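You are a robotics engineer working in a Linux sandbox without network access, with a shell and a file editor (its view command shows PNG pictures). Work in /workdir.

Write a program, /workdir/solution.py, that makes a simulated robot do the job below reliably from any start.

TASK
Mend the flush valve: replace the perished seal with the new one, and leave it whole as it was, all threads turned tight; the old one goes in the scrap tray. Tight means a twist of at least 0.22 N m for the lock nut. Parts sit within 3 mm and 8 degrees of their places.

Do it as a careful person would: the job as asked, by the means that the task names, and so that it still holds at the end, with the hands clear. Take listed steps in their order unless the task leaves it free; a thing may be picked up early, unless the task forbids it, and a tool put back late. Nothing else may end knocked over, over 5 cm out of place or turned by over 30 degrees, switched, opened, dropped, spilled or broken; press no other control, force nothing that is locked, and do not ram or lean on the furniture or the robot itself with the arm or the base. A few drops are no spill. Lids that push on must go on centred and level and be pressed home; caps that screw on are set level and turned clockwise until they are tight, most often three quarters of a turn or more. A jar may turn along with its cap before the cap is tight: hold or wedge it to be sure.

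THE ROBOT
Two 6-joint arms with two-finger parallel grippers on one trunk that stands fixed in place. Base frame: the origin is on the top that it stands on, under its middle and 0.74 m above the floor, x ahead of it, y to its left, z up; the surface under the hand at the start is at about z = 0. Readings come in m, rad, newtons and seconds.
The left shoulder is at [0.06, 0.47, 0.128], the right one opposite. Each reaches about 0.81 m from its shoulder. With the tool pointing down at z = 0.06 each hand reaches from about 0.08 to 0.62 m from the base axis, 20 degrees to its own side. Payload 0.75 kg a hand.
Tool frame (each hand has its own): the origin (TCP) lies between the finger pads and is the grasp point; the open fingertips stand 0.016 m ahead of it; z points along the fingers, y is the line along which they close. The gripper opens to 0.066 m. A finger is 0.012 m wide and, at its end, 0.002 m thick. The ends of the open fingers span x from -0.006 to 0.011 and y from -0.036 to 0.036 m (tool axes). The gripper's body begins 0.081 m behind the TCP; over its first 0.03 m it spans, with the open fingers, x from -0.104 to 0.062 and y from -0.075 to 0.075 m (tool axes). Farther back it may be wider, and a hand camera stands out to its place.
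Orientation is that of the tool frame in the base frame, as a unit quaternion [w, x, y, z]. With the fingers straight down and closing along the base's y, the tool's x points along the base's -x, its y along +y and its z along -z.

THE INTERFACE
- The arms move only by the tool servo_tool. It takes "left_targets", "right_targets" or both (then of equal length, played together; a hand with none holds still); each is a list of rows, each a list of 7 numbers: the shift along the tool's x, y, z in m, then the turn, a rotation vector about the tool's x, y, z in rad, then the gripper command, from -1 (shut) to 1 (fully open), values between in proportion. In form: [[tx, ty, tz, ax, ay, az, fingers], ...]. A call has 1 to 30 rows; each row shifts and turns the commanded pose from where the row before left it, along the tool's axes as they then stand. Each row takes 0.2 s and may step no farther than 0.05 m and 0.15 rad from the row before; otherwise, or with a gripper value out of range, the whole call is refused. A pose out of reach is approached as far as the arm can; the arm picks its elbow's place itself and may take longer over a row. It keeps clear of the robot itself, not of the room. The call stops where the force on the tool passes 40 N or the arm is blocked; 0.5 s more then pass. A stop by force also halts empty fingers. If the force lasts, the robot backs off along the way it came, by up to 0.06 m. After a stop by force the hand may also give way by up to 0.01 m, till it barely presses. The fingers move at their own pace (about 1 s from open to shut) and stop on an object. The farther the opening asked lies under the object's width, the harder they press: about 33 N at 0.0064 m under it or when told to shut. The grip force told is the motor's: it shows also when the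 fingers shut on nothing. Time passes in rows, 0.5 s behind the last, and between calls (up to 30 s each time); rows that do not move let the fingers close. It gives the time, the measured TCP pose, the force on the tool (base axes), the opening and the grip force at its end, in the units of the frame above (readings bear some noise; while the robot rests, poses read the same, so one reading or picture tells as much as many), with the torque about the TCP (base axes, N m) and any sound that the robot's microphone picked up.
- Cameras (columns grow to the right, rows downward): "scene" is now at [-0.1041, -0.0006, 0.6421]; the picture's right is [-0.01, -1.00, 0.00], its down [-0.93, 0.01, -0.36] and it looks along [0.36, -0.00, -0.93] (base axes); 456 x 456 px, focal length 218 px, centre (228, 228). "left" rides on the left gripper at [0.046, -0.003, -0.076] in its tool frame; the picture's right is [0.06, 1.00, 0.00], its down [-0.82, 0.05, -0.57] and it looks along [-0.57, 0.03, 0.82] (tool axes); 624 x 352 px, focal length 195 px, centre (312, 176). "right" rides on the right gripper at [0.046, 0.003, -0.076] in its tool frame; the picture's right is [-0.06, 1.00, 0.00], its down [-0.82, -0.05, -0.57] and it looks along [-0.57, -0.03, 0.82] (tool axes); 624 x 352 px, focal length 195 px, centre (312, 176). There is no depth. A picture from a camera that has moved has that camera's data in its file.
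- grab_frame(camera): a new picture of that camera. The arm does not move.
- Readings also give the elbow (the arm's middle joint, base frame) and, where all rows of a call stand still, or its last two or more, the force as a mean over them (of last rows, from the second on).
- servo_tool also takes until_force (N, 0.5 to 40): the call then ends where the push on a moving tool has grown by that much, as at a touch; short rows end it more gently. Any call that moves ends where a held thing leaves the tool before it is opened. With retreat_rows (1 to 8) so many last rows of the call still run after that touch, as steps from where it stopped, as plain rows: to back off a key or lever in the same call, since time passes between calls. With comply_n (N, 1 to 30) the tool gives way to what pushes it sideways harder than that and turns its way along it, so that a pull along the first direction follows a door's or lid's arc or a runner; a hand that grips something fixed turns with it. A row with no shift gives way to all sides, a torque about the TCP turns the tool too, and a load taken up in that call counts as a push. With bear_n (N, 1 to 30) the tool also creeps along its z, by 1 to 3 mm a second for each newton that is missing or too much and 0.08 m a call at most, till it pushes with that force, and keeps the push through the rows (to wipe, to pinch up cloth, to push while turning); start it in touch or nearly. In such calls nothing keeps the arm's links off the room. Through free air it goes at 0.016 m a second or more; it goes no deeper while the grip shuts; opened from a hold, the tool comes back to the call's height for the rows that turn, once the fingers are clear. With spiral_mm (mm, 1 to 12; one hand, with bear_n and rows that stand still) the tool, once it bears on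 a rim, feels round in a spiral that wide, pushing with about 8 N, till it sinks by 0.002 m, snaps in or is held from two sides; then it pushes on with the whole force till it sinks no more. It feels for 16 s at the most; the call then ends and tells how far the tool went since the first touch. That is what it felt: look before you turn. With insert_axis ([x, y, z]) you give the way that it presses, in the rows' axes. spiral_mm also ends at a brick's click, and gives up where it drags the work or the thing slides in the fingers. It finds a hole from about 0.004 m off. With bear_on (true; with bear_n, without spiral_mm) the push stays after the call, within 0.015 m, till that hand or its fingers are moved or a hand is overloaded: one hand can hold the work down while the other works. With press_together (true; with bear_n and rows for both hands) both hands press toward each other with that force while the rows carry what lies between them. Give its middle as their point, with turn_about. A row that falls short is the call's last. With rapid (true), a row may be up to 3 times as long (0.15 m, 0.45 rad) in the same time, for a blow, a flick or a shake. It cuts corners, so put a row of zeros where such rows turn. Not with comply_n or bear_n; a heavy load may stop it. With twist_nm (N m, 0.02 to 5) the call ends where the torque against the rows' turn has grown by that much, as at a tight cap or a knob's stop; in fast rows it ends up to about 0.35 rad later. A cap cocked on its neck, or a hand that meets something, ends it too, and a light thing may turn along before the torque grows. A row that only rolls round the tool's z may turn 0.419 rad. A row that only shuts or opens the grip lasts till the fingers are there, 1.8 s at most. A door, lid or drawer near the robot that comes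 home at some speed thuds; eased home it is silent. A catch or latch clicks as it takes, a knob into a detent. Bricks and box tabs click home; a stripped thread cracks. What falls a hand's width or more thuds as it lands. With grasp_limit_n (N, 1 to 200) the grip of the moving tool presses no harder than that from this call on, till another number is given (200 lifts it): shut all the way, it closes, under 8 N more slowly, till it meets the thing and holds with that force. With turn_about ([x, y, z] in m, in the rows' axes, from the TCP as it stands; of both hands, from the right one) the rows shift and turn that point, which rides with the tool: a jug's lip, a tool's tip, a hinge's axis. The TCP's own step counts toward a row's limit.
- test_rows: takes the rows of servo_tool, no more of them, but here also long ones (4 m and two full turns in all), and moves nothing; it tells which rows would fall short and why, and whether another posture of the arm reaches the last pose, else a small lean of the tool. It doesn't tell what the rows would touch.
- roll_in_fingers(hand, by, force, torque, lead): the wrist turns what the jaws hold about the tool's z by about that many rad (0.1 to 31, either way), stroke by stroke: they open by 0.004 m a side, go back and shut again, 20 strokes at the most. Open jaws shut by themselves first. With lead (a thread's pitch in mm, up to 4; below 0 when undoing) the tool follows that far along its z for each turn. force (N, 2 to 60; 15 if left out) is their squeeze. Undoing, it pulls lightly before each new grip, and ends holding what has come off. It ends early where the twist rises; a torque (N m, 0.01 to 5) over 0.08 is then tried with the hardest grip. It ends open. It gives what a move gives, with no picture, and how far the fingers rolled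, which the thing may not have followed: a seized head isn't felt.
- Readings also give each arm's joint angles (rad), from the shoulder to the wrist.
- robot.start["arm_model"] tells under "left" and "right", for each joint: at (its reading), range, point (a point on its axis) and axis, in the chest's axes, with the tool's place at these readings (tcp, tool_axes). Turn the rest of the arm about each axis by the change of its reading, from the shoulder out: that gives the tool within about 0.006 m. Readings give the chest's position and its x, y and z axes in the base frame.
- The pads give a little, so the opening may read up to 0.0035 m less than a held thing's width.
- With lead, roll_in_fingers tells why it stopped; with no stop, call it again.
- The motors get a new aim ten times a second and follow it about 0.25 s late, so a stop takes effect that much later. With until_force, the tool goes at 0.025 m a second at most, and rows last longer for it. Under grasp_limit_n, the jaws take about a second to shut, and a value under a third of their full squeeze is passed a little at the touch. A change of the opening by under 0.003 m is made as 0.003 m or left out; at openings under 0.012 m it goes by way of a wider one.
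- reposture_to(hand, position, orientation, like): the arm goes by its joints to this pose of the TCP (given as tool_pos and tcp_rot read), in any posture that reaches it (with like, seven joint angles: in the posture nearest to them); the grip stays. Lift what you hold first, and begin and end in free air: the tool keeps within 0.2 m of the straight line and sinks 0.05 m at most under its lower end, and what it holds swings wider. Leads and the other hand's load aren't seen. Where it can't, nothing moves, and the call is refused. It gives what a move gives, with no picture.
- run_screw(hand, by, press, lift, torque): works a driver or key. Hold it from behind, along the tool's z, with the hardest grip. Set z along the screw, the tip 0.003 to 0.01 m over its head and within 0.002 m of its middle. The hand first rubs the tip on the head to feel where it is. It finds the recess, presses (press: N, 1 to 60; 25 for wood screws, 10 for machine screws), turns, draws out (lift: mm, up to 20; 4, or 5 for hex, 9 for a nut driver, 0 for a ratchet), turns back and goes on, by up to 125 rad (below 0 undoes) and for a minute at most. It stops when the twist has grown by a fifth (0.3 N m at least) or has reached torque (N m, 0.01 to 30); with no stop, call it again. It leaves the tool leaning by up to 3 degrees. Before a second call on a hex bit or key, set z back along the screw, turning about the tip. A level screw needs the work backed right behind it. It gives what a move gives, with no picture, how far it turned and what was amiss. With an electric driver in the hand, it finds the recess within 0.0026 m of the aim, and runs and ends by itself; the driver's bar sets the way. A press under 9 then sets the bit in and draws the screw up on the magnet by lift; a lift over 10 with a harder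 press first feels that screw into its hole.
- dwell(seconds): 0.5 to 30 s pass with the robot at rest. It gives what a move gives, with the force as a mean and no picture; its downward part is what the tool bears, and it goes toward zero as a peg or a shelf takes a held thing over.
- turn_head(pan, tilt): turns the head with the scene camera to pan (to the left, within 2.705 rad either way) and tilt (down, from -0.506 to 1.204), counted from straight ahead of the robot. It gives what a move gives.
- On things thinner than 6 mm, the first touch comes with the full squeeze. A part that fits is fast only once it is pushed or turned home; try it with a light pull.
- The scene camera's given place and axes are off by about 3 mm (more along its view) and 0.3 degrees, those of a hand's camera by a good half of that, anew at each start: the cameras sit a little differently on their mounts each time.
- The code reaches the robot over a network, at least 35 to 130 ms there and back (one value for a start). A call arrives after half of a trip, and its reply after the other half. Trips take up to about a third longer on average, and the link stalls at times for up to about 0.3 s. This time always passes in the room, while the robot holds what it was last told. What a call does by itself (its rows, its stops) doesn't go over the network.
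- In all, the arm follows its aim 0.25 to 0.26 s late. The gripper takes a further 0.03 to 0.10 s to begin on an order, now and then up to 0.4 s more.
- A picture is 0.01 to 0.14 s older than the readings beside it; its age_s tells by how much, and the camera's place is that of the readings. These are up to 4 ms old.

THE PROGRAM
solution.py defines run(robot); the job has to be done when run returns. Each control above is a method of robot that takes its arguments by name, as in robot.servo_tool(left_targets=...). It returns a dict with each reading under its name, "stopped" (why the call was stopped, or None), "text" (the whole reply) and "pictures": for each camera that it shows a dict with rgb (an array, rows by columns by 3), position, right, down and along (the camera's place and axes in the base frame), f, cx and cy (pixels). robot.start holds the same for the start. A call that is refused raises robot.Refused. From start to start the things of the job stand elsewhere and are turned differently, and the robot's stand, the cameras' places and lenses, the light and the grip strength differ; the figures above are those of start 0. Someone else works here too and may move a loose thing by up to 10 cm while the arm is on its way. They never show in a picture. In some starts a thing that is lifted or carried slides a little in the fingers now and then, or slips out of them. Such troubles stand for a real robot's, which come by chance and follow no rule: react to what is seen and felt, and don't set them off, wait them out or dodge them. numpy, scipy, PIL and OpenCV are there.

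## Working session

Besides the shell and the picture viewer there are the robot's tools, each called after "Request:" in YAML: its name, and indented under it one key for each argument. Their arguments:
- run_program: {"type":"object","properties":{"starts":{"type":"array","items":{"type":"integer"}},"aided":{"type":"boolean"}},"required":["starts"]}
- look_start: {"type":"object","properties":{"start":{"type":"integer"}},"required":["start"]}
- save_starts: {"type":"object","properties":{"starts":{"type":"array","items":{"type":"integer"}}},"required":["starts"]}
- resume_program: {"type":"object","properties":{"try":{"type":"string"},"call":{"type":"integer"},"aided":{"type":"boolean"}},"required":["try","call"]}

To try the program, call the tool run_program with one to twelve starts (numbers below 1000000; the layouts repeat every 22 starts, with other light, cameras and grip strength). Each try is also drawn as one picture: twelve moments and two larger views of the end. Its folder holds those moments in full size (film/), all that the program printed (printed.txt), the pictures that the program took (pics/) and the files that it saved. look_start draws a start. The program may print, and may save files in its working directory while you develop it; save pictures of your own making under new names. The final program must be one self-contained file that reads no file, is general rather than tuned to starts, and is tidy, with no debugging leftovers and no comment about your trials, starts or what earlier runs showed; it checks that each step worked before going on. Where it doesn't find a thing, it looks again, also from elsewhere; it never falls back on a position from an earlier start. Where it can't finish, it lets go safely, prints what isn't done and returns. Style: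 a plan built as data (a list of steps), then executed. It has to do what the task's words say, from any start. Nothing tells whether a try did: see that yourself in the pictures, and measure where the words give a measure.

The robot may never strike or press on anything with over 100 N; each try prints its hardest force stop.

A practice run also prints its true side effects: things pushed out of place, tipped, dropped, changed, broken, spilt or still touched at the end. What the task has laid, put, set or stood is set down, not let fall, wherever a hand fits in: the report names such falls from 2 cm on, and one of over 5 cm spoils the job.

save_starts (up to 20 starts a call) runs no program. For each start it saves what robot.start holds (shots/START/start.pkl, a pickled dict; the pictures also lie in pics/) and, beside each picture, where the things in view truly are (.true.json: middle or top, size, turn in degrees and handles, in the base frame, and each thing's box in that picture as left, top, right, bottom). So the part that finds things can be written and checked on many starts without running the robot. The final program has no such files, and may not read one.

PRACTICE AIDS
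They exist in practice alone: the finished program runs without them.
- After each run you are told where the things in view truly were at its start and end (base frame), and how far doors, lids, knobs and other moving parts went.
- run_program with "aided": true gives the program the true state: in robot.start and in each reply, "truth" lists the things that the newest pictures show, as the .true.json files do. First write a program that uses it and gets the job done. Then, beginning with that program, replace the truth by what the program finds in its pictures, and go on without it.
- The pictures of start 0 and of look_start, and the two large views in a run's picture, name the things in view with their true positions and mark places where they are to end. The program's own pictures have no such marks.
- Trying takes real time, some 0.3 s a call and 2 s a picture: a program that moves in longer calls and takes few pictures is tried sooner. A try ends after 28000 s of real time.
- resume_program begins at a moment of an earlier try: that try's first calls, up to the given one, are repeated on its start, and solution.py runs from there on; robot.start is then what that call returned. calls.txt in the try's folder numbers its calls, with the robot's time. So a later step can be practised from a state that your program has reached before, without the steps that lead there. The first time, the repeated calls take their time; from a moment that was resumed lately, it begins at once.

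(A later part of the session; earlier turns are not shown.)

```bash
cd /workdir; cat src/h_job.py
```

```text
# ---------------------------------------------------------------- the job

SLANT = 42 * DEG       # the tilt at which the hand's body passes the rod while the fingers carry a seal along it
SWING = 2.9            # how far the hand rolls to either side
PECKS = [np.zeros(3)] + [r * toward(2 * np.pi * k * 0.382) for r, count in ((0.0011, 6), (0.0022, 9)) for k in range(count)]


class Job:
    def __init__(self, robot):
        self.robot = robot
        belief = Belief()
        self.bench = Bench(belief)
        self.right, self.left = Arm(robot, 'right', belief), Arm(robot, 'left', belief)

    # ---- getting about

    def travel(self, arm, goal):
        """Takes the hand to a pose on a low way that clears everything, leaving and arriving vertically."""
        start, last = arm.tool(), arm.chain.posture(goal)
        if norm(flat(goal.p - start.p)) < 0.012 and norm(goal.minus(start)[3:]) < 0.1:
            arm.move(goal)
            return
        posts = self.bench.posts() + [TABLE]
        count = int(max(norm(flat(goal.p - start.p)) / 0.025, norm(last - arm.q) / 0.15)) + 1
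        way, q = [], arm.q
        for share in np.linspace(0, 1, count + 1):
            place = flat(start.p + share * (goal.p - start.p)) + min(start.p[2], goal.p[2]) * UP
            pose = Pose(place, arm.chain.forward(arm.q + share * (last - arm.q))[0].R)
            q = arm.chain.inverse(pose, q)
            while clearance(arm.balls(q, arm.width), posts) < 0.016:
                pose = pose + 0.006 * UP
                q = arm.chain.inverse(pose, q)
            way.append(pose)
        floor = np.array([pose.p[2] for pose in way])
        floor[[0, -1]] = np.maximum(floor[[0, -1]], (start.p[2], goal.p[2]))
        apart = abs(np.arange(count + 1)[:, None] - np.arange(count + 1))
        heights = (floor - 0.04 * np.maximum(apart - 1, 0)).max(1)
        way = [Pose(flat(pose.p) + z * UP, pose.R) for pose, z in zip(way, heights)]
        way[0], way[-1] = Pose(way[0].p, start.R), Pose(way[-1].p, goal.R)
        if arm.move(*way, goal, pace=0.03 if arm.held else 0.04):
            raise Trouble('the %s hand met something on its way' % arm.hand)

    def withdraw(self, arm):
        place = arm.chain.points[0] * (1, 0.9, 0) + (0.24, 0, 0.32)
        if norm(arm.tool().p - place) > 0.12:
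            self.travel(arm, Pose(place, hand_axes(arm.chain.radial(place))))

    def rise(self, arm, height):
        tool = arm.tool()
        arm.move(Pose(flat(tool.p) + max(height, tool.p[2]) * UP, tool.R))

    def stance(self, arm, pose_for, heading, without, turns=np.arange(-180, 180, 15), ample=0.03):
        """The heading near this one at which the arm has most room for a pose, and that room."""
        posts, best = self.bench.posts(without) + [MAST], (-np.inf, None, None)
        for extra in sorted(np.array(turns) * DEG, key=abs):
            if ample - 0.006 * abs(extra) <= best[0]:
                break
            pose = pose_for(heading + extra)
            try:
                q = arm.chain.posture(pose)
                arm.chain.posture(pose + 0.06 * UP)
            except Trouble:
                continue
            room = clearance(arm.balls(q, OPEN), posts)
            best = max(best, (min(room, ample) - 0.006 * abs(extra), heading + extra, room), key=lambda entry: entry[0])
        if best[1] is None:
            raise Trouble('the %s hand cannot get there' % arm.hand)
        return best[1:]

    # ---- finding

    def scene(self):
        picture = self.robot.grab_frame(camera='scene')['pictures']['scene']
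        return View(picture, camera_pose(picture))

    def seek(self, name):
        """Searches the table from the head, with the arms out of the way, and then from the hands."""
        for arm in (self.right, self.left):
            self.withdraw(arm)
        for pan in (None, -0.5, 0.5):
            if pan is not None:
                self.robot.turn_head(pan=pan, tilt=1.15)
            if self.bench.search(self.scene(), name):
                return
        for arm, places in ((self.right, [(0.3, -0.35), (0.15, -0.27), (0.26, -0.15)]), (self.left, [(0.28, 0.2)])):
            for x, y in places:
                self.travel(arm, Pose((x, y, 0.26), hand_axes(arm.chain.radial(np.array([x, y, 0])), 0.3)))
                if self.bench.search(arm.look(), name):
                    if arm is self.left:
                        self.withdraw(arm)
                    return
            self.withdraw(arm)
        raise Trouble('the %s was not found' % name)

    def approach(self, arm, name, pose_for):
        """Takes the hand to a pose near a thing and sees it from there, wherever it has got to."""
        for _ in range(7):
            if name not in self.bench.anchors:
                self.seek(name)
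            self.travel(arm, pose_for())
            view = arm.look()
            if self.bench.sight(arm, view, name):
                if norm(pose_for().p - arm.tool().p) < 0.012:
                    return view
            elif not self.bench.search(view, name):
                self.seek(name)
        raise Trouble('the %s could not be made out' % name)

    def check(self, arm, name):
        view = arm.look()
        if not self.bench.sight(arm, view, name):
            raise Trouble('the %s is not where it was' % name)
        return view

    # ---- picking and putting

    def grasp(self, name, heading, tilt):
        """The tool's pose for taking a part where it lies."""
        foot, axes, part = self.bench.pose(name).p, hand_axes(heading, tilt), PARTS[name]
        if tilt:
            return Pose(foot + part.height / 2 * UP - axes @ (0.003, 0, 0.008), axes)
        return Pose(foot + part.grip * UP - axes[:, 0] * (0.005 if part.height < 0.01 else 0), axes)

    def reach_for(self, arm, name, tilt=0.0):
        """Brings the open fingers round a part."""
        on_rod = name in self.bench.built
        thing = 'stand' if on_rod else name
        heading = None

        def hover():
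            nonlocal heading
            radial = arm.chain.radial(self.bench.pose(name).p)
            heading = self.stance(arm, lambda h: self.grasp(name, h, tilt), radial - (np.pi / 2 if tilt else 0), [thing])[0]
            grasp = self.grasp(name, heading, tilt)
            return grasp + max(0.045, (ROD_TOP + 0.042 - grasp.p[2]) * on_rod) * UP

        arm.opening = min(PARTS[name].width + 0.03, OPEN)
        self.approach(arm, thing, hover)
        for height in (0.15, 0.08, 0.02) if on_rod and tilt else (0.025,):
            arm.move(self.grasp(name, heading, tilt) + height * UP, pace=0.02)
            self.check(arm, thing)
        if arm.move(self.grasp(name, heading, tilt), pace=0.012):
            raise Trouble('the fingers met something beside the %s' % name)
        if self.grasp(name, heading, tilt).p[2] < 0.016:
            arm.press(0.0015)
        else:
            self.check(arm, thing)
            arm.settle(self.grasp(name, heading, tilt), within=0.0008)

    def pick(self, arm, name, tilt=0.0):
        """Takes a part and lifts it clear of what it sat on."""
        if arm.held != name:
            self.reach_for(arm, name, tilt)
            arm.take(name, self.bench.pose(name))
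        on_rod, start = name in self.bench.built, self.bench.pose(name).p
        self.bench.forget(name)
        if not on_rod:
            if start[2] > 0.015:
                self.bench.fixtures.append((*start[:2], 0.03, 0.036))
            arm.move(arm.tool() + 0.03 * UP, pace=0.01)
            return
        self.bench.belief.loosen('stand', SETTLED * 0.2)
        stages = [0.075, 0.11, 0.15] if tilt else [start[2] + 0.02]
        for height in stages + [ROD_TOP + 0.012]:
            arm.move(self.over_rod(arm, height), pace=0.006 if tilt else 0.01)
            if arm.load().p[2] < height - 0.005:
                raise Trouble('the %s sticks on the rod' % name)
            if tilt:
                self.bench.sight(arm, arm.look(), 'stand')

    def over_rod(self, arm, height, aside=0.0):
        """The tool's pose, turned as it is, that has the held part's foot on the rod's axis."""
        return arm.tool() + (self.bench.pose('stand').carry(height * UP) + aside - arm.load().p)

    def carrying(self, arm, foot, heading, tilt):
        """The tool's pose that has the held part upright with its foot here."""
        axes, grip = hand_axes(heading, tilt), arm.grip()
        axes = turn(np.cross(axes @ grip.R[:, 2], UP)) @ axes
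        return Pose(foot - axes @ grip.p, axes)

    def put(self, arm, foot, heading, tilt=0.0):
        """Stands the held part on a level surface and sees that it stays there."""
        name = arm.held
        self.travel(arm, self.carrying(arm, foot, heading, tilt) + 0.02 * UP)
        arm.look()
        goal = self.carrying(arm, foot, heading, tilt)
        lowest = goal.carry(both_fingers(FINGERTIP, arm.width) * MM)[:, 2].min()
        goal = goal + max(foot[2] - lowest, 0) * UP
        arm.move(goal + 0.004 * UP, pace=0.01)
        arm.move(goal + -0.0015 * UP, pace=0.003, touching=True)
        load = arm.load()
        self.bench.lay(name, upright(flat(load.p) + foot[2] * UP, load.yaw()), spread(0.003, 0.0003, 0.003, 0))
        arm.let_go()
        arm.move(arm.tool() + 0.035 * UP, pace=0.015)
        self.check(arm, name)

    def put_aside(self, arm, spots, tilt=0.0):
        for spot in spots:
            try:
                heading, room = self.stance(arm, lambda h: self.carrying(arm, spot, h, tilt),
                                            arm.chain.radial(spot) - (np.pi / 2 if tilt else 0), ())
            except Trouble:
                continue
            if room > 0.015:
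                return self.put(arm, spot, heading, tilt)
        raise Trouble('there is no room for the %s' % arm.held)

    # ---- working along the rod

    def thread_on(self, arm, tilt=0.0):
        """Slides the held part down the rod as far as it goes, feeling for the way in where it catches."""
        name, part = arm.held, PARTS[arm.held]

        def above(heading, aside):
            foot = self.bench.pose('stand').carry((ROD_TOP + 0.012) * UP)
            return self.carrying(arm, foot + aside * toward(heading), heading, tilt)

        heading = self.heading_at_rod(arm, tilt, lambda h: above(h, 0.06))
        self.approach(arm, 'stand', lambda: above(heading, 0.06 if name == 'cage' else 0.045))
        arm.move(above(heading, 0.0), pace=0.02)
        offset = np.r_[self.bench.play.get('tube', (0, 0)), 0] if name in ('cage', 'float') else np.zeros(3)
        for gate in part.gates:
            arm.move(self.over_rod(arm, gate + 0.004, offset), pace=0.01)
            arm.settle(self.over_rod(arm, gate + 0.004, offset), arm.grip().p)
            self.peck(arm, gate, offset)
        while name != 'nut' and arm.load().p[2] > part.seat + 0.0025:
            height = max(arm.load().p[2] - 0.035, part.seat - 0.002)
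            arm.move(self.over_rod(arm, height, offset), pace=0.0045, touching=True, until_force=15)
            if arm.load().p[2] > max(height + 0.004, part.seat + 0.0025):
                self.peck(arm, arm.load().p[2], offset)
        self.bench.belief.loosen('stand', SETTLED * 0.2)

    def peck(self, arm, gate, offset):
        """Dips the held part at one spot after another till its foot gets below this height."""
        drift = np.zeros(3)
        for spot in PECKS:
            low = self.over_rod(arm, gate - 0.006, offset + spot - drift)
            arm.move(low + 0.009 * UP, low, pace=0.004, touching=True)
            if arm.load().p[2] < gate - 0.0032:
                return
            drift = (drift + flat(arm.tool().p - low.p)) / 2
        raise Trouble('the %s does not go down the rod' % arm.held)

    def heading_at_rod(self, arm, tilt, pose_for):
        """The heading for putting the held part on, which for a vertical hand turns it as it was on the stand."""
        stand = self.bench.pose('stand')
        if tilt:
            foot = stand.carry(PARTS[arm.held].seat * UP)
            across = arm.chain.radial(stand.p) - np.pi / 2
            return self.stance(arm, lambda h: self.carrying(arm, foot, h, tilt), across, ['stand'])[0]
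        restoring = stand.yaw() - (Pose(R=hand_axes(0.0)) @ arm.grip()).yaw()
        return self.stance(arm, pose_for, restoring, ['stand'], np.arange(-180, 180, 60), ample=0.008)[0]

    def grip_nut(self, roll):
        """Rolls the open hand to this angle, centres it on the nut and shuts it."""
        arm, bench = self.right, self.bench
        arm.roll(roll - arm.roll_angle())
        if not bench.gauge(self.check(arm, 'stand'), 'nut'):
            raise Trouble('the nut is not on the rod')
        heading = arm.tool().yaw() + np.pi
        arm.settle(self.grasp('nut', heading, 0.0), (0, 0, 0.011))
        arm.take('nut', bench.pose('nut'))

    def turn_nut(self, angle, **options):
        """Turns the held nut; above zero is down the thread. Returns why it was stopped, if it was."""
        arm = self.right
        before = arm.roll_angle()
        stopped = arm.roll(angle, **options)
        self.bench.built['nut'] -= (arm.roll_angle() - before) / (2 * np.pi) * PITCH
        self.bench.belief.loosen('stand', SETTLED)
        return stopped

    def stand_turned(self, yaw):
        self.check(self.right, 'stand')
        return wrap(self.bench.pose('stand').yaw() - yaw)

    # ---- the steps

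    def survey(self, _):
        for arm in (self.right, self.left):
            self.withdraw(arm)
        view = self.scene()
        self.bench.room = elbow_room(view)
        for name in ('stand', 'new seal', 'tray'):
            if not self.bench.search(view, name):
                self.seek(name)

    def unscrew(self, name):
        arm, bench = self.right, self.bench
        self.reach_for(arm, name)
        self.grip_nut(SWING)
        for depth in (0.004, 0.008, 0.013):
            yaw = bench.pose('stand').yaw()
            arm.press(depth)
            self.turn_nut(-0.25, pace=0.06)
            turned = self.stand_turned(yaw)
            if turned < 0.12:
                break
            self.turn_nut(0.25, pace=0.06)
        else:
            raise Trouble('the stand turns along with the nut')
        arm.relax()
        for stroke_count in range(14):
            self.turn_nut(-SWING - arm.roll_angle())
            if stroke_count >= 5 and self.comes_free():
                return
            arm.let_go()
            self.grip_nut(SWING)
        raise Trouble('the nut does not come off')

    def comes_free(self):
        arm = self.right
        for _ in range(2):
            height = arm.tool().p[2]
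            arm.press(-0.003)
            if arm.tool().p[2] < height + 0.0012 or arm.force[2] < -9.5:
                arm.relax()
                return False
        return True

    def take_off(self, name):
        arm = self.right
        self.pick(arm, name)
        if abs(arm.roll_angle()) > 1:
            arm.roll(-arm.roll_angle())
        stand, shoulder = self.bench.pose('stand').p, flat(arm.chain.points[0])

        def suits(cells):
            return ((abs(np.linalg.norm(cells - shoulder, axis=2) - 0.31) < 0.11)
                    & (np.linalg.norm(cells - stand, axis=2) > 0.2) & (cells[..., 1] < stand[1] - 0.13))

        self.put_aside(arm, self.bench.free_spots(stand, SHAPES[name].drums[0, 0] + 0.035, suits))

    def pass_over(self, name):
        self.pick(self.right, name, SLANT)
        shoulders = [flat(arm.chain.points[0]) for arm in (self.right, self.left)]

        def suits(cells):
            right, left = (np.linalg.norm(cells - shoulder, axis=2) for shoulder in shoulders)
            return (right < 0.66) & (left < 0.555)

        self.put_aside(self.right, self.bench.free_spots((0.3, 0.0), 0.06, suits), SLANT)

    def scrap(self, name):
        arm, bench = self.left, self.bench
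        self.withdraw(self.right)
        self.pick(arm, name)

        def heading():
            tray = bench.pose('tray')
            radial = arm.chain.radial(tray.p)
            return radial + wrap(2 * (tray.yaw() + np.pi / 2 - radial)) / 2

        self.approach(arm, 'tray', lambda: self.carrying(arm, bench.pose('tray').p + 0.08 * UP, heading(), 0.0))
        self.put(arm, flat(bench.pose('tray').p) + TRAY_FLOOR * UP, heading())
        self.withdraw(arm)

    def fit(self, name):
        arm, bench = self.right, self.bench
        tilt = SLANT if name == 'new seal' else 0.0
        self.pick(arm, name, tilt)
        self.thread_on(arm, tilt)
        bench.built[name] = arm.load().p[2]
        if name == 'nut':
            return
        arm.let_go()
        arm.move(arm.tool() + 0.02 * UP, pace=0.01)
        if not bench.gauge(self.check(arm, 'stand'), name) or abs(bench.built[name] - PARTS[name].seat) > 0.0025:
            raise Trouble('the %s is not home' % name)
        bench.built[name] = PARTS[name].seat
        self.rise(arm, ROD_TOP + 0.045)

    def screw_on(self, name):
        arm, bench = self.right, self.bench
        for _ in range(16):
            arm.press(0.0025)
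            swing = SWING - arm.roll_angle()
            free = min((bench.built[name] - PARTS[name].seat - 0.0008) / PITCH * 2 * np.pi, swing)
            stopped = free > 0.4 and self.turn_nut(free, twist_nm=0.2)
            if not stopped and SWING - arm.roll_angle() > 0.1:
                stopped = self.turn_nut(SWING - arm.roll_angle(), pace=0.1, twist_nm=0.15)
            if stopped and bench.built[name] < PARTS[name].seat + 0.0015:
                return
            arm.let_go()
            self.grip_nut(-SWING)
        raise Trouble('the nut does not run down the thread')

    def tighten(self, name):
        arm = self.right
        arm.let_go()
        self.grip_nut(0.0)
        yaw = self.bench.pose('stand').yaw()
        arm.press(0.005)
        for _ in range(20):
            self.turn_nut(0.015)
            if arm.torque[2] > 0.5:
                break
        self.stand_turned(yaw)
        arm.relax()
        arm.let_go()

    def clear(self, _):
        self.rise(self.right, ROD_TOP + 0.045)
        self.check(self.right, 'stand')
        self.withdraw(self.right)

    def recover(self):
        for arm in (self.right, self.left):
            if not arm.held:
                arm.set_opening(OPEN)


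PLAN = [
    (Job.survey, 'table'),
    (Job.unscrew, 'nut'),
    *[(Job.take_off, name) for name in ('nut', 'head', 'float', 'cage', 'tube')],
    (Job.pass_over, 'old seal'),
    (Job.scrap, 'old seal'),
    *[(Job.fit, name) for name in ('new seal', 'tube', 'cage', 'float', 'head', 'nut')],
    (Job.screw_on, 'nut'),
    (Job.tighten, 'nut'),
    (Job.clear, 'hands'),
]


def run(robot):
    job = Job(robot)
    for action, name in PLAN:
        try:
            action(job, name)
        except Trouble as trouble:
            print('Not done:', action.__name__, name, '-', trouble)
            return
```

```bash
cd /workdir; cat src/z_dev.py dev/build.py dev/lenient.py; cat dev/mock.py
```

```text
# ================================================================ development harness (not part of the final program)
import pickle, time, base64, zlib, traceback
np.set_printoptions(precision=1, suppress=True, linewidth=250)
TN = {'nut': 'lock nut', 'head': 'valve head', 'float': 'half-flush float', 'cage': 'valve cage', 'tube': 'lift tube', 'old seal': 'perished seal', 'new seal': 'new seal', 'stand': 'flush valve stand', 'tray': 'scrap tray'}
class Recorder:
    def __init__(s, robot, first=0):
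        s.robot, s.start, s.n, s.log, s.last, s.truth = robot, robot.start, first, [], robot.start, {}
        s.Refused = robot.Refused
    def __getattr__(s, name):
        f = getattr(s.robot, name)
        def call(**kw):
            s.n += 1; r = f(**kw); s.last = r
            s.log.append((name, kw, {k: ({c: {a: b for a, b in p.items() if a != 'rgb'} for c, p in v.items()} if k == 'pictures' else v) for k, v in r.items()}))
            if name == 'grab_frame' and r.get('truth'): s.truth = {t['name']: t for t in r['truth'] if 'centre' in t}
            if r.get('stopped'): say('STOPPED', r['stopped'])
            for l in r.get('text', '').split('\n'):
                if 'sound' in l or 'hear' in l or 'microphone' in l: say('SOUND', l)
            return r
        return call
REC = None; SNAPS = {}
def say(*a): print('[%d %.0fs]' % (REC.n, REC.last.get('time_s', -1)), *a, flush=True)
def truth(name):
    t = REC.truth.get(TN[name])
    return '' if t is None else 'T(%d %d %d y%d t%d)' % (*(np.array(t['centre'][:2]) * 1e3).round(), round(t['foot_top_z'][0] * 1e3), t['yaw'], t['tilt'])
LASTFIT = []
_fit = Fit.__init__
def _f(s, *a):
    _fit(s, *a); LASTFIT.append(s); del LASTFIT[:-4]
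Fit.__init__ = _f
def fs(): f = LASTFIT[-1]; return 'ov%.2f sh%.2f su%.0f n%d' % (f.overall, f.sharpness, f.surprise, f.debug[0].count if hasattr(f, 'debug') else 0)
def ps(p): return '%s y%.0f t%.1f' % (p.p * 1e3, p.yaw() / DEG, p.lean() / DEG)
def hook(cls, name, after, before=None):
    f = getattr(cls, name)
    def g(s, *a, **k):
        b = before(s, *a, **k) if before else None
        r = f(s, *a, **k); after(s, r, b, *a, **k); return r
    setattr(cls, name, g)
hook(Bench, 'sight', lambda s, r, b, arm, view, name: say('  sight', name, r, fs(), 'moved', (s.pose(name).p - arm.tool().p - b) * 1e3, ps(s.pose(name)), truth(name)), lambda s, arm, view, name: s.pose(name).p - arm.tool().p)
hook(Bench, 'gauge', lambda s, r, b, view, name: say('  gauge', name, r, fs(), 'z %.1f -> %.1f' % (b * 1e3, s.built[name] * 1e3), truth(name)), lambda s, view, name: s.built[name])
hook(Bench, 'search', lambda s, r, b, view, name: say('  search', name, r, ps(s.pose(name)) if r else '', truth(name)))
hook(Arm, 'measure_load', lambda s, r, b, view: say('  load', s.held, fs(), 'grip', s.grip().p * 1e3, s.grip().R[:2, 2] / DEG, ps(s.load()), truth(s.held)))
hook(Arm, 'settle', lambda s, r, b, goal, tip=(0, 0, 0), within=0: say('  settle', REC.n - b[0], 'calls', b[1], '->', (s.tool().carry(np.array(tip)) - goal.carry(np.array(tip))) * 1e3, 'lean', s.tool().minus(goal)[3:] * 1e3), lambda s, goal, tip=(0, 0, 0), within=0: (REC.n, (s.tool().carry(np.array(tip)) - goal.carry(np.array(tip))) * 1e3))
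hook(Arm, 'take', lambda s, r, b, name, pose: say('  take', name, 'w', s.width, 'gf', s.squeeze, 'F', s.force, 'T', s.torque * 100))
hook(Arm, 'move', lambda s, r, b, *poses, **k: say('  move%s' % ('*' if k.get('touching') else ''), poses[-1].p * 1e3, 'miss', (s.tool().p - poses[-1].p) * 1e3, 'F', s.force, 'foot %.1f' % (s.load().p[2] * 1e3) if s.held else ''))
hook(Arm, 'roll', lambda s, r, b, angle, **k: say('  roll %.3f' % angle, k, 'got %.3f' % (s.roll_angle() - b), 'F', s.force, 'T', s.torque * 100, 'w', s.width) if s.held else None, lambda s, *a, **k: s.roll_angle())
hook(Arm, 'find_mount', lambda s, r, b: say('mount', s.hand, fs(), s.camera_seat.p * 1e3))
def freeze(o):
    if isinstance(o, (Pose, Belief, Bench, Arm, Chain, Job)): return ('OBJ', type(o).__name__, {k: freeze(v) for k, v in o.__dict__.items() if k not in ('robot',) and not (k == 'belief' and not isinstance(o, Bench))})
    if isinstance(o, dict): return {k: freeze(v) for k, v in o.items()}
    if isinstance(o, np.ndarray) and o.size > 20000: return o.astype(np.float16)
    return o
def thaw(o):
    if isinstance(o, tuple) and len(o) == 3 and isinstance(o[0], str) and o[0] == 'OBJ':
        x = object.__new__(globals()[o[1]]); x.__dict__.update({k: thaw(v) for k, v in o[2].items()}); return x
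    if isinstance(o, dict): return {k: thaw(v) for k, v in o.items()}
    if isinstance(o, np.ndarray) and o.dtype == np.float16: return o.astype(np.float32)
    return o
def dump():
    if not globals().get('OFFLINE'): pickle.dump(dict(log=REC.log, snaps=SNAPS, start=REC.start), open('rec.pkl', 'wb'))
def logged(index, action):
    def g(job, name):
        SNAPS.setdefault(index, (REC.n, zlib.compress(pickle.dumps(freeze(job))))); dump()
        say('STEP', index, action.__name__, name, 'real %.0f' % (time.time() - T0), 'offsets', job.bench.belief['right', 'offset'] * 1e3, 'flex', job.bench.belief['right', 'flex'] * 1e3, 'mount', job.bench.belief['right', 'mount'] * 1e3)
        try: return action(job, name)
        except Trouble as t: say('TROUBLE', t); raise
    g.__name__ = action.__name__
    return g
_run, _Job = run, Job
def run(robot):
    global REC, T0, Job
    T0 = time.time(); resume = globals().get('RESUME'); first = 0
    REC = Recorder(robot, resume[1] if resume else 0)
    full = list(PLAN)
    if resume:
        first = resume[0]; job = thaw(pickle.loads(zlib.decompress(base64.b64decode(resume[2])))); job.robot = REC
        for a in (job.right, job.left): a.robot, a.belief = REC, job.bench.belief
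        Job = lambda r: job
    PLAN[:] = [(logged(i, a), n) for i, (a, n) in enumerate(full)][first:globals().get('LAST', 99)]
    try: _run(REC)
    except Exception: traceback.print_exc(); print(traceback.format_exc())
    finally:
        PLAN[:] = full; Job = _Job; say('END real %.0f' % (time.time() - T0)); dump()
if globals().get('JOINTLOG'):
    hook(Arm, 'follow', lambda s, r, b, goals, touching=False, **k: say('     follow travel', (goals[-1] - b[0]) * 1e3, 'miss', (s.q - goals[-1]) * 1e3, 'aimed', (s.aim - goals[-1]) * 1e3, 'middle', b[1] * 1e3), lambda s, *a, **k: (s.q, s.middle))
"""build.py [final] [last=N] [resume=RUN:STEP] [out=FILE]"""
import sys, glob, pickle, base64
o = dict(a.split('=') if '=' in a else (a, 1) for a in sys.argv[1:])
s = ''.join(open(f).read() for f in sorted(glob.glob('/workdir/src/[a-y]*.py')))
if 'final' in o: s = ''.join(l for l in s.splitlines(True) if 'self.debug' not in l)
else:
    s += open('/workdir/src/z_dev.py').read()
    if 'last' in o: s += '\nLAST = %s\n' % o['last']
    if 'resume' in o:
        run, step = o['resume'].split(':'); n, b = pickle.load(open('/workdir/runs/%s/rec.pkl' % run, 'rb'))['snaps'][int(step)]
        s += '\nRESUME = (%s, %d, %r)\n' % (step, n, base64.b64encode(b)); print('resume at call', n)
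    if 'extra' in o: s += open(o['extra']).read()
open(o.get('out', '/workdir/solution.py'), 'w').write(s)

def _check(self, arm, name):
    view = arm.look()
    if not self.bench.sight(arm, view, name): say('LENIENT check', name)
    return view
Job.check = _check
_gauge = Bench.gauge
def _g(s, view, name):
    if _gauge(s, view, name): return True
    t = REC.truth.get(TN[name]); say('LENIENT gauge', name)
    if t is None or norm(flat(np.array(t['centre']) - s.pose('stand').p)) > .012: return False
    s.built[name] = t['foot_top_z'][0]; return True
Bench.gauge = _g
"""A rough stand-in for the robot, for shaking out the program's logic."""
import sys, pickle, json, glob, subprocess, os
opts = dict(a.split('=') for a in sys.argv[2:])
out = '/tmp/mock_sol_%d.py' % os.getpid()
subprocess.run(['python3', '/workdir/dev/build.py', 'out=' + out]); OFFLINE = True; JOINTLOG = 'joints' in opts
exec(compile(open(out).read(), out, 'exec'))
RGB = {'nut': (60, 58, 55), 'head': (72, 150, 80), 'float': (86, 138, 190), 'cage': (250, 249, 240), 'tube': (226, 217, 195), 'old seal': (86, 77, 63), 'new seal': (235, 105, 85), 'stand': (140, 142, 145)}
class Mock:
    class Refused(Exception): pass
    def __init__(s, n, slips=(), moves=()):
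        s.rng = np.random.default_rng(n); st = pickle.load(open('/workdir/shots/%d/start.pkl' % n, 'rb')); s.st = st; s.t = 0
        T = {}
        for f in glob.glob('/workdir/shots/%d/pics/*.true.json' % n):
            for t in json.load(open(f))['things']: T[t['name']] = t
        c = lambda k: flat(T[k].get('centre', T[k].get('top')))
        s.V = c('lock nut'); s.P = {k: upright(s.V + PARTS[k].seat * UP) for k in PARTS}; s.P['stand'] = upright(s.V)
        s.P['new seal'] = upright(c('new seal') + PEG_SHOULDER * UP); s.peg = c('new seal'); s.P['tray'] = upright(c('scrap tray'), T['scrap tray']['yaw'] * DEG)
        s.thread = 0.0; s.A = {}; s.slips, s.moves, s.carries = dict(slips), dict(moves), 0; s.hard = 0; s.near = {}
        for h in ('left', 'right'):
            ch = Chain(st, h); q = np.array(st[h + '_joint angles'])[JOINTS]; tool = ch.forward(q)[0]
            rd = Pose(st[h + '_tool_pos'], Rotation.from_quat(np.roll(st[h + '_tcp_rot'], -1)).as_matrix())
            s.A[h] = dict(ch=ch, q=q, aim=q.copy(), cmd=tool.nudged(np.r_[0, 0, .002, 0, .012, 0]), w=.066, held=None, off=s.rng.normal(0, [.008, .005, .005, .03, .012, .04]), mount=rd.inverse() @ camera_pose(st['pictures'][h]), F=np.zeros(3), T=np.zeros(3), ask=.066)
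        s.start = dict(st, pictures={c: s.picture(c) for c in ('left', 'right', 'scene')})
    def tool(s, h, q=None): a = s.A[h]; return a['ch'].forward((a['q'] if q is None else q) + a['off'])[0]
    def support(s, k, p):
        """height at which part k with foot p comes to rest"""
        d = norm(flat(p - s.P['stand'].p)); gate = PARTS[k].gates[0]
        if d < 0.02 and p[2] > PARTS[k].seat - .01:
            if p[2] > gate - 0.0015 and d > {'nut': .0013, 'cage': .0008, 'float': .0008}.get(k, .0025): return gate
            return PARTS[k].seat + (s.thread if k == 'nut' else 0)
        if norm(flat(p - s.peg)) < .01: return PEG_SHOULDER
        return TRAY_FLOOR if norm(flat(p - s.P['tray'].p)) < .04 else 0.0
    def drop(s, h, far=0):
        a = s.A[h]; k = a['held']; a['held'] = None; p = s.P[k].p
        if norm(flat(p - s.P['stand'].p)) < .004 and p[2] < ROD_TOP: p = flat(s.P['stand'].p) + p[2] * UP
        elif far: p = p + far * toward(s.rng.uniform(-1.5, 1.5))
        z = s.support(k, p)
        if p[2] - z > .012: print('MOCK: %s fell %.0f mm' % (k, (p[2] - z) * 1e3))
        s.P[k] = upright(flat(p) + z * UP, s.P[k].yaw())
    def step(s, h, row, twist):
        a = s.A[h]; ch = a['ch']; a['cmd'] = a['cmd'] @ Pose(row[:3], turn(row[3:6])); s.t += .2
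        aim = ch.inverse(a['cmd'], a['aim']); a['aim'] = aim
        if (aim < ch.range[:, 0]).any() or (aim > ch.range[:, 1]).any(): raise RuntimeError('joint limit %s' % aim)
        aim = aim + s.rng.normal(0, .0013, 6); q = np.clip(a['q'], aim - DEAD_BAND, aim + DEAD_BAND); a['F'] = np.array([0, 0, -3.]); a['T'] = np.zeros(3); why = None
        k = a['held']
        if k:
            new = s.tool(h, q) @ a['grip']; old = s.P[k]; lo = s.support(k, flat(new.p) + old.p[2] * UP); hi = 9
            if k == 'nut' and norm(flat(old.p - s.P['stand'].p)) < .005 and old.p[2] < PARTS[k].seat + .0088:
                s.thread -= (q[5] - a['q'][5]) / 2 / np.pi * PITCH
                if s.thread < 0:
                    back = -s.thread / PITCH * 2 * np.pi; s.thread = 0; q[5] -= back; a['T'][2] = 20 * back
                    if twist and a['T'][2] > twist: why = 'twist'
                s.thread = min(s.thread, .008); lo = PARTS[k].seat + s.thread
                if s.thread < .0078: hi = lo + .0003
                new = s.tool(h, q) @ a['grip']
            dz = np.clip(new.p[2], lo, hi) - new.p[2]
            if dz: q = ch.inverse(ch.forward(q)[0] + dz * UP, q); a['F'] = np.array([0, 0, dz * 2000 + 4 * np.sign(dz)]); s.hard = max(s.hard, abs(dz * 2000))
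            s.P[k] = s.tool(h, q) @ a['grip']; a['path'] += norm(s.P[k].p - old.p)
        s.watch(h, q); a['q'] = q; ask = a['ask'] = .033 * (row[6] + 1); tool = s.tool(h)
        if k and ask > PARTS[k].width: s.drop(h)
        elif k and a['path'] > a['slip']: s.drop(h, .04); a['w'] = ask; return 'the held thing left the tool'
        elif not k and ask < a['w'] - .001:
            for k in PARTS:
                g = tool.inverse() @ s.P[k]; top = tool.inverse().carry(s.P[k].carry(PARTS[k].height * UP))
                if ask < PARTS[k].width < a['w'] and norm(top[:2]) < .008 and -.02 < top[2] < .0145:
                    if abs(top[1]) > .003 or abs(top[0] - (.004 if 'seal' in k else 0)) > .003: print('MOCK: off-centre grasp', k, top * 1e3)
                    g.p[1] -= top[1] * .7; a.update(held=k, grip=g, path=0, slip=s.slips.get(k, [9])[0]); s.slips[k] = s.slips.get(k, [9])[1:] or [9]; break
        a['w'] = PARTS[a['held']].width - .002 if a['held'] else ask
        for k, (d, count) in list(s.moves.items()):
            if k not in (s.A['left']['held'], s.A['right']['held']) and (k not in PARTS or s.P[k].p[2] < .03) and not a['held'] and norm(tool.p - s.P[k].p) < d and s.t > count or k == 'tray' and norm(tool.p - s.P[k].p) < d:
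                shift = np.array([.06, .05 if k in ('new seal', 'tray') else -.03, 0]); print('MOCK: moved', k); del s.moves[k]
                for j in [j for j in s.P if norm(flat(s.P[j].p - s.P[k].p)) < .01]: s.P[j] = s.P[j] + shift
                if k == 'new seal': s.peg = s.peg + shift
        return why
    def watch(s, h, q):
        a = s.A[h]; tool, _, pts = a['ch'].forward(q + a['off']); body = np.c_[tool.carry(HAND_BALLS[:, :3] * MM), HAND_BALLS[:, 3] * MM]
        balls = np.vstack([np.c_[np.linspace(pts[2], pts[4], 7), np.full(7, .036)], body])
        posts = {'mast': [(0, 0, .025, 1)], 'table': [TABLE], 'things': [(*p.p[:2], r, p.p[2] + hi) for k, p in s.P.items() if k != a['held'] for r, _, hi in SHAPES[k].drums]}
        for k, v in posts.items():
            c = clearance(balls, v)
            if c < s.near.get(k, (9,))[0]: s.near[k] = (c, max(SNAPS))
    def reply(s, why=None):
        r = dict(stopped=why, text=why or '', time_s=s.t, pictures={})
        for h, a in s.A.items():
            r.update({h + '_joint angles': np.insert(a['q'].round(3), 2, 0), h + '_contact_force': a['F'], h + '_ft_torque': a['T'], h + '_grip_width': a['w'], h + '_grip_force': 33 if a['held'] else 0})
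        return r
    def servo_tool(s, left_targets=None, right_targets=None, twist_nm=None, until_force=None):
        h, rows = ('left', left_targets) if left_targets else ('right', right_targets); why = None
        assert 1 <= len(rows) <= 30
        for r in rows:
            if norm(r[:3]) > .05 or norm(r[3:6]) > (.419 if not any(r[:5]) else .15): raise s.Refused('row too long %s' % r)
        for r in rows:
            why = s.step(h, r, twist_nm)
            if not why and s.A[h]['F'][2] > (until_force or 40) + 4: why = 'force'
            if why: a = s.A[h]; a['cmd'] = a['ch'].forward(a['q'])[0]; a['aim'] = a['q'].copy(); break
        s.t += .6
        return s.reply(why)
    def turn_head(s, pan, tilt): return s.reply()
    def grab_frame(s, camera):
        r = s.reply(); r['pictures'][camera] = s.picture(camera)
        r['truth'] = [dict(name=TN[k], centre=p.p, foot_top_z=[p.p[2]], yaw=p.yaw() / DEG, tilt=p.lean() / DEG) for k, p in s.P.items()]
        return r
    def picture(s, c):
        p = dict(s.st['pictures'][c]); cam = camera_pose(p) if c == 'scene' else s.tool(c) @ s.A[c]['mount']; H, W = p['rgb'].shape[:2]; K = 2
        im = np.full((H * K, W * K, 3), (200, 188, 180), np.uint8)
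        def poly(P, col):
            P = (np.array(P) - cam.p) @ cam.R
            if (P[:, 2] < .01).any():
                a, b = P[P[:, 2] >= .01], P[P[:, 2] < .01]
                if not len(a): return
                P = np.vstack([a] + [a + (x - a) * ((a[:, 2:] - .01) / (a[:, 2:] - x[2])) for x in b[::max(1, len(b) // 6)]])
            uv = np.clip(((P[:, :2] / P[:, 2:] * p['f'] + [p['cx'], p['cy']]) * K - .5) * 16, -4e5, 4e5)
            cv2.fillConvexPoly(im, cv2.convexHull(uv.round().astype(np.int32)), tuple(float(x) for x in col), cv2.LINE_4, 4)
        ring = lambda r, z: np.c_[(r - .00015) * np.cos(np.arange(48) / 48 * 2 * np.pi), (r - .00015) * np.sin(np.arange(48) / 48 * 2 * np.pi), np.full(48, z)]
        box = lambda x, y, z: np.array([(a * x, b * y, z) for a in (-1, 1) for b in (-1, 1)])
        poly(box(.4, .7, 0) + [s.V[0] - .03, -.05, 0], (148, 170, 142))
        for y in (-.47, .47): poly(ring(.11, .01) + [.06, y, 0], (50, 48, 46))
        poly(ring(.045, .02), (120, 120, 125)); poly(ring(.06, .01) + s.V + [.195, -.42, 0], (170, 195, 225)); poly(ring(.03, .005) + s.peg, (170, 120, 70))
        poly(s.P['tray'].carry(box(.065, .05, .0275)), (250, 225, 110)); poly(s.P['stand'].carry(box(.0601, .0744, .0132)), (85, 100, 125))
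        for x, y, r, z in SHAPES['stand'].studs: poly(s.P['stand'].carry(ring(r, z) + [x, y, 0]), (240, 240, 240))
        items = []
        for k in RGB:
            for i, (r, lo, hi) in enumerate(SHAPES[k].drums):
                cuts = np.linspace(lo, hi, int((hi - lo) / .004) + 2) if hi - lo > .05 else (lo, hi)
                for a, b in zip(cuts[:-1], cuts[1:]): items.append((s.P[k].p[2] + b, k, r, a, b, b == hi and i == len(SHAPES[k].drums) - 1))
        for z, k, r, lo, hi, last in sorted(items):
            P = s.P[k]; col = np.array(RGB[k]); poly(P.carry(np.vstack([ring(r, lo), ring(r, hi)])), col * .8)
            if last or r > .02: poly(P.carry(ring(r, hi)), col)
            if last: poly(P.carry(ring(*SHAPES[k].rims[0])), col * (.3 if k != 'stand' else 1.7))
        if c != 'scene':
            for f in np.split(both_fingers(FINGER_HULL, s.A[c]['w']) * MM, 2): poly(s.tool(c).carry(f), (28, 27, 25))
        im = cv2.resize(im, (W, H), interpolation=cv2.INTER_AREA).astype(np.float32) + s.rng.normal(0, 1.2, (H, W, 3))
        p['rgb'] = im.clip(0, 255).astype(np.uint8)
        if 'pics' in opts: cv2.imwrite('/tmp/mock/%04d_%s.png' % (REC.n if REC else 0, c), p['rgb'][..., ::-1])
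        return p
_fm = Arm.find_mount
def fm(s):
    _fm(s); s.camera_seat = M.A[s.hand]['mount'].nudged(np.r_[M.rng.normal(0, .0003, 3), M.rng.normal(0, .002, 3)]); s.belief.reset((s.hand, 'mount'), spread(.0004, .0007, .002, .002))
Arm.find_mount = fm
for n in sys.argv[1].split(','):
    SNAPS.clear(); M = Mock(int(n), eval(opts.get('slips', '{}')), eval(opts.get('moves', '{}'))); run(M)
    print('RESULT', n, 'hard %.0f' % M.hard, 't %.0f' % M.t, *['%s %.0f@%d' % (k, c * 1e3, i) for k, (c, i) in M.near.items()], 'cage yaw %.0f' % (M.P['cage'].yaw() / DEG), *['%s %s' % (k, (p.p - M.P['tray' if k == 'old seal' else 'stand'].p - PARTS[k].seat * UP * (k != 'old seal')) * 1e3) for k, p in M.P.items() if k in PARTS and norm(p.p - M.P['stand'].p - PARTS[k].seat * UP) > .002])
os.remove(out)
```

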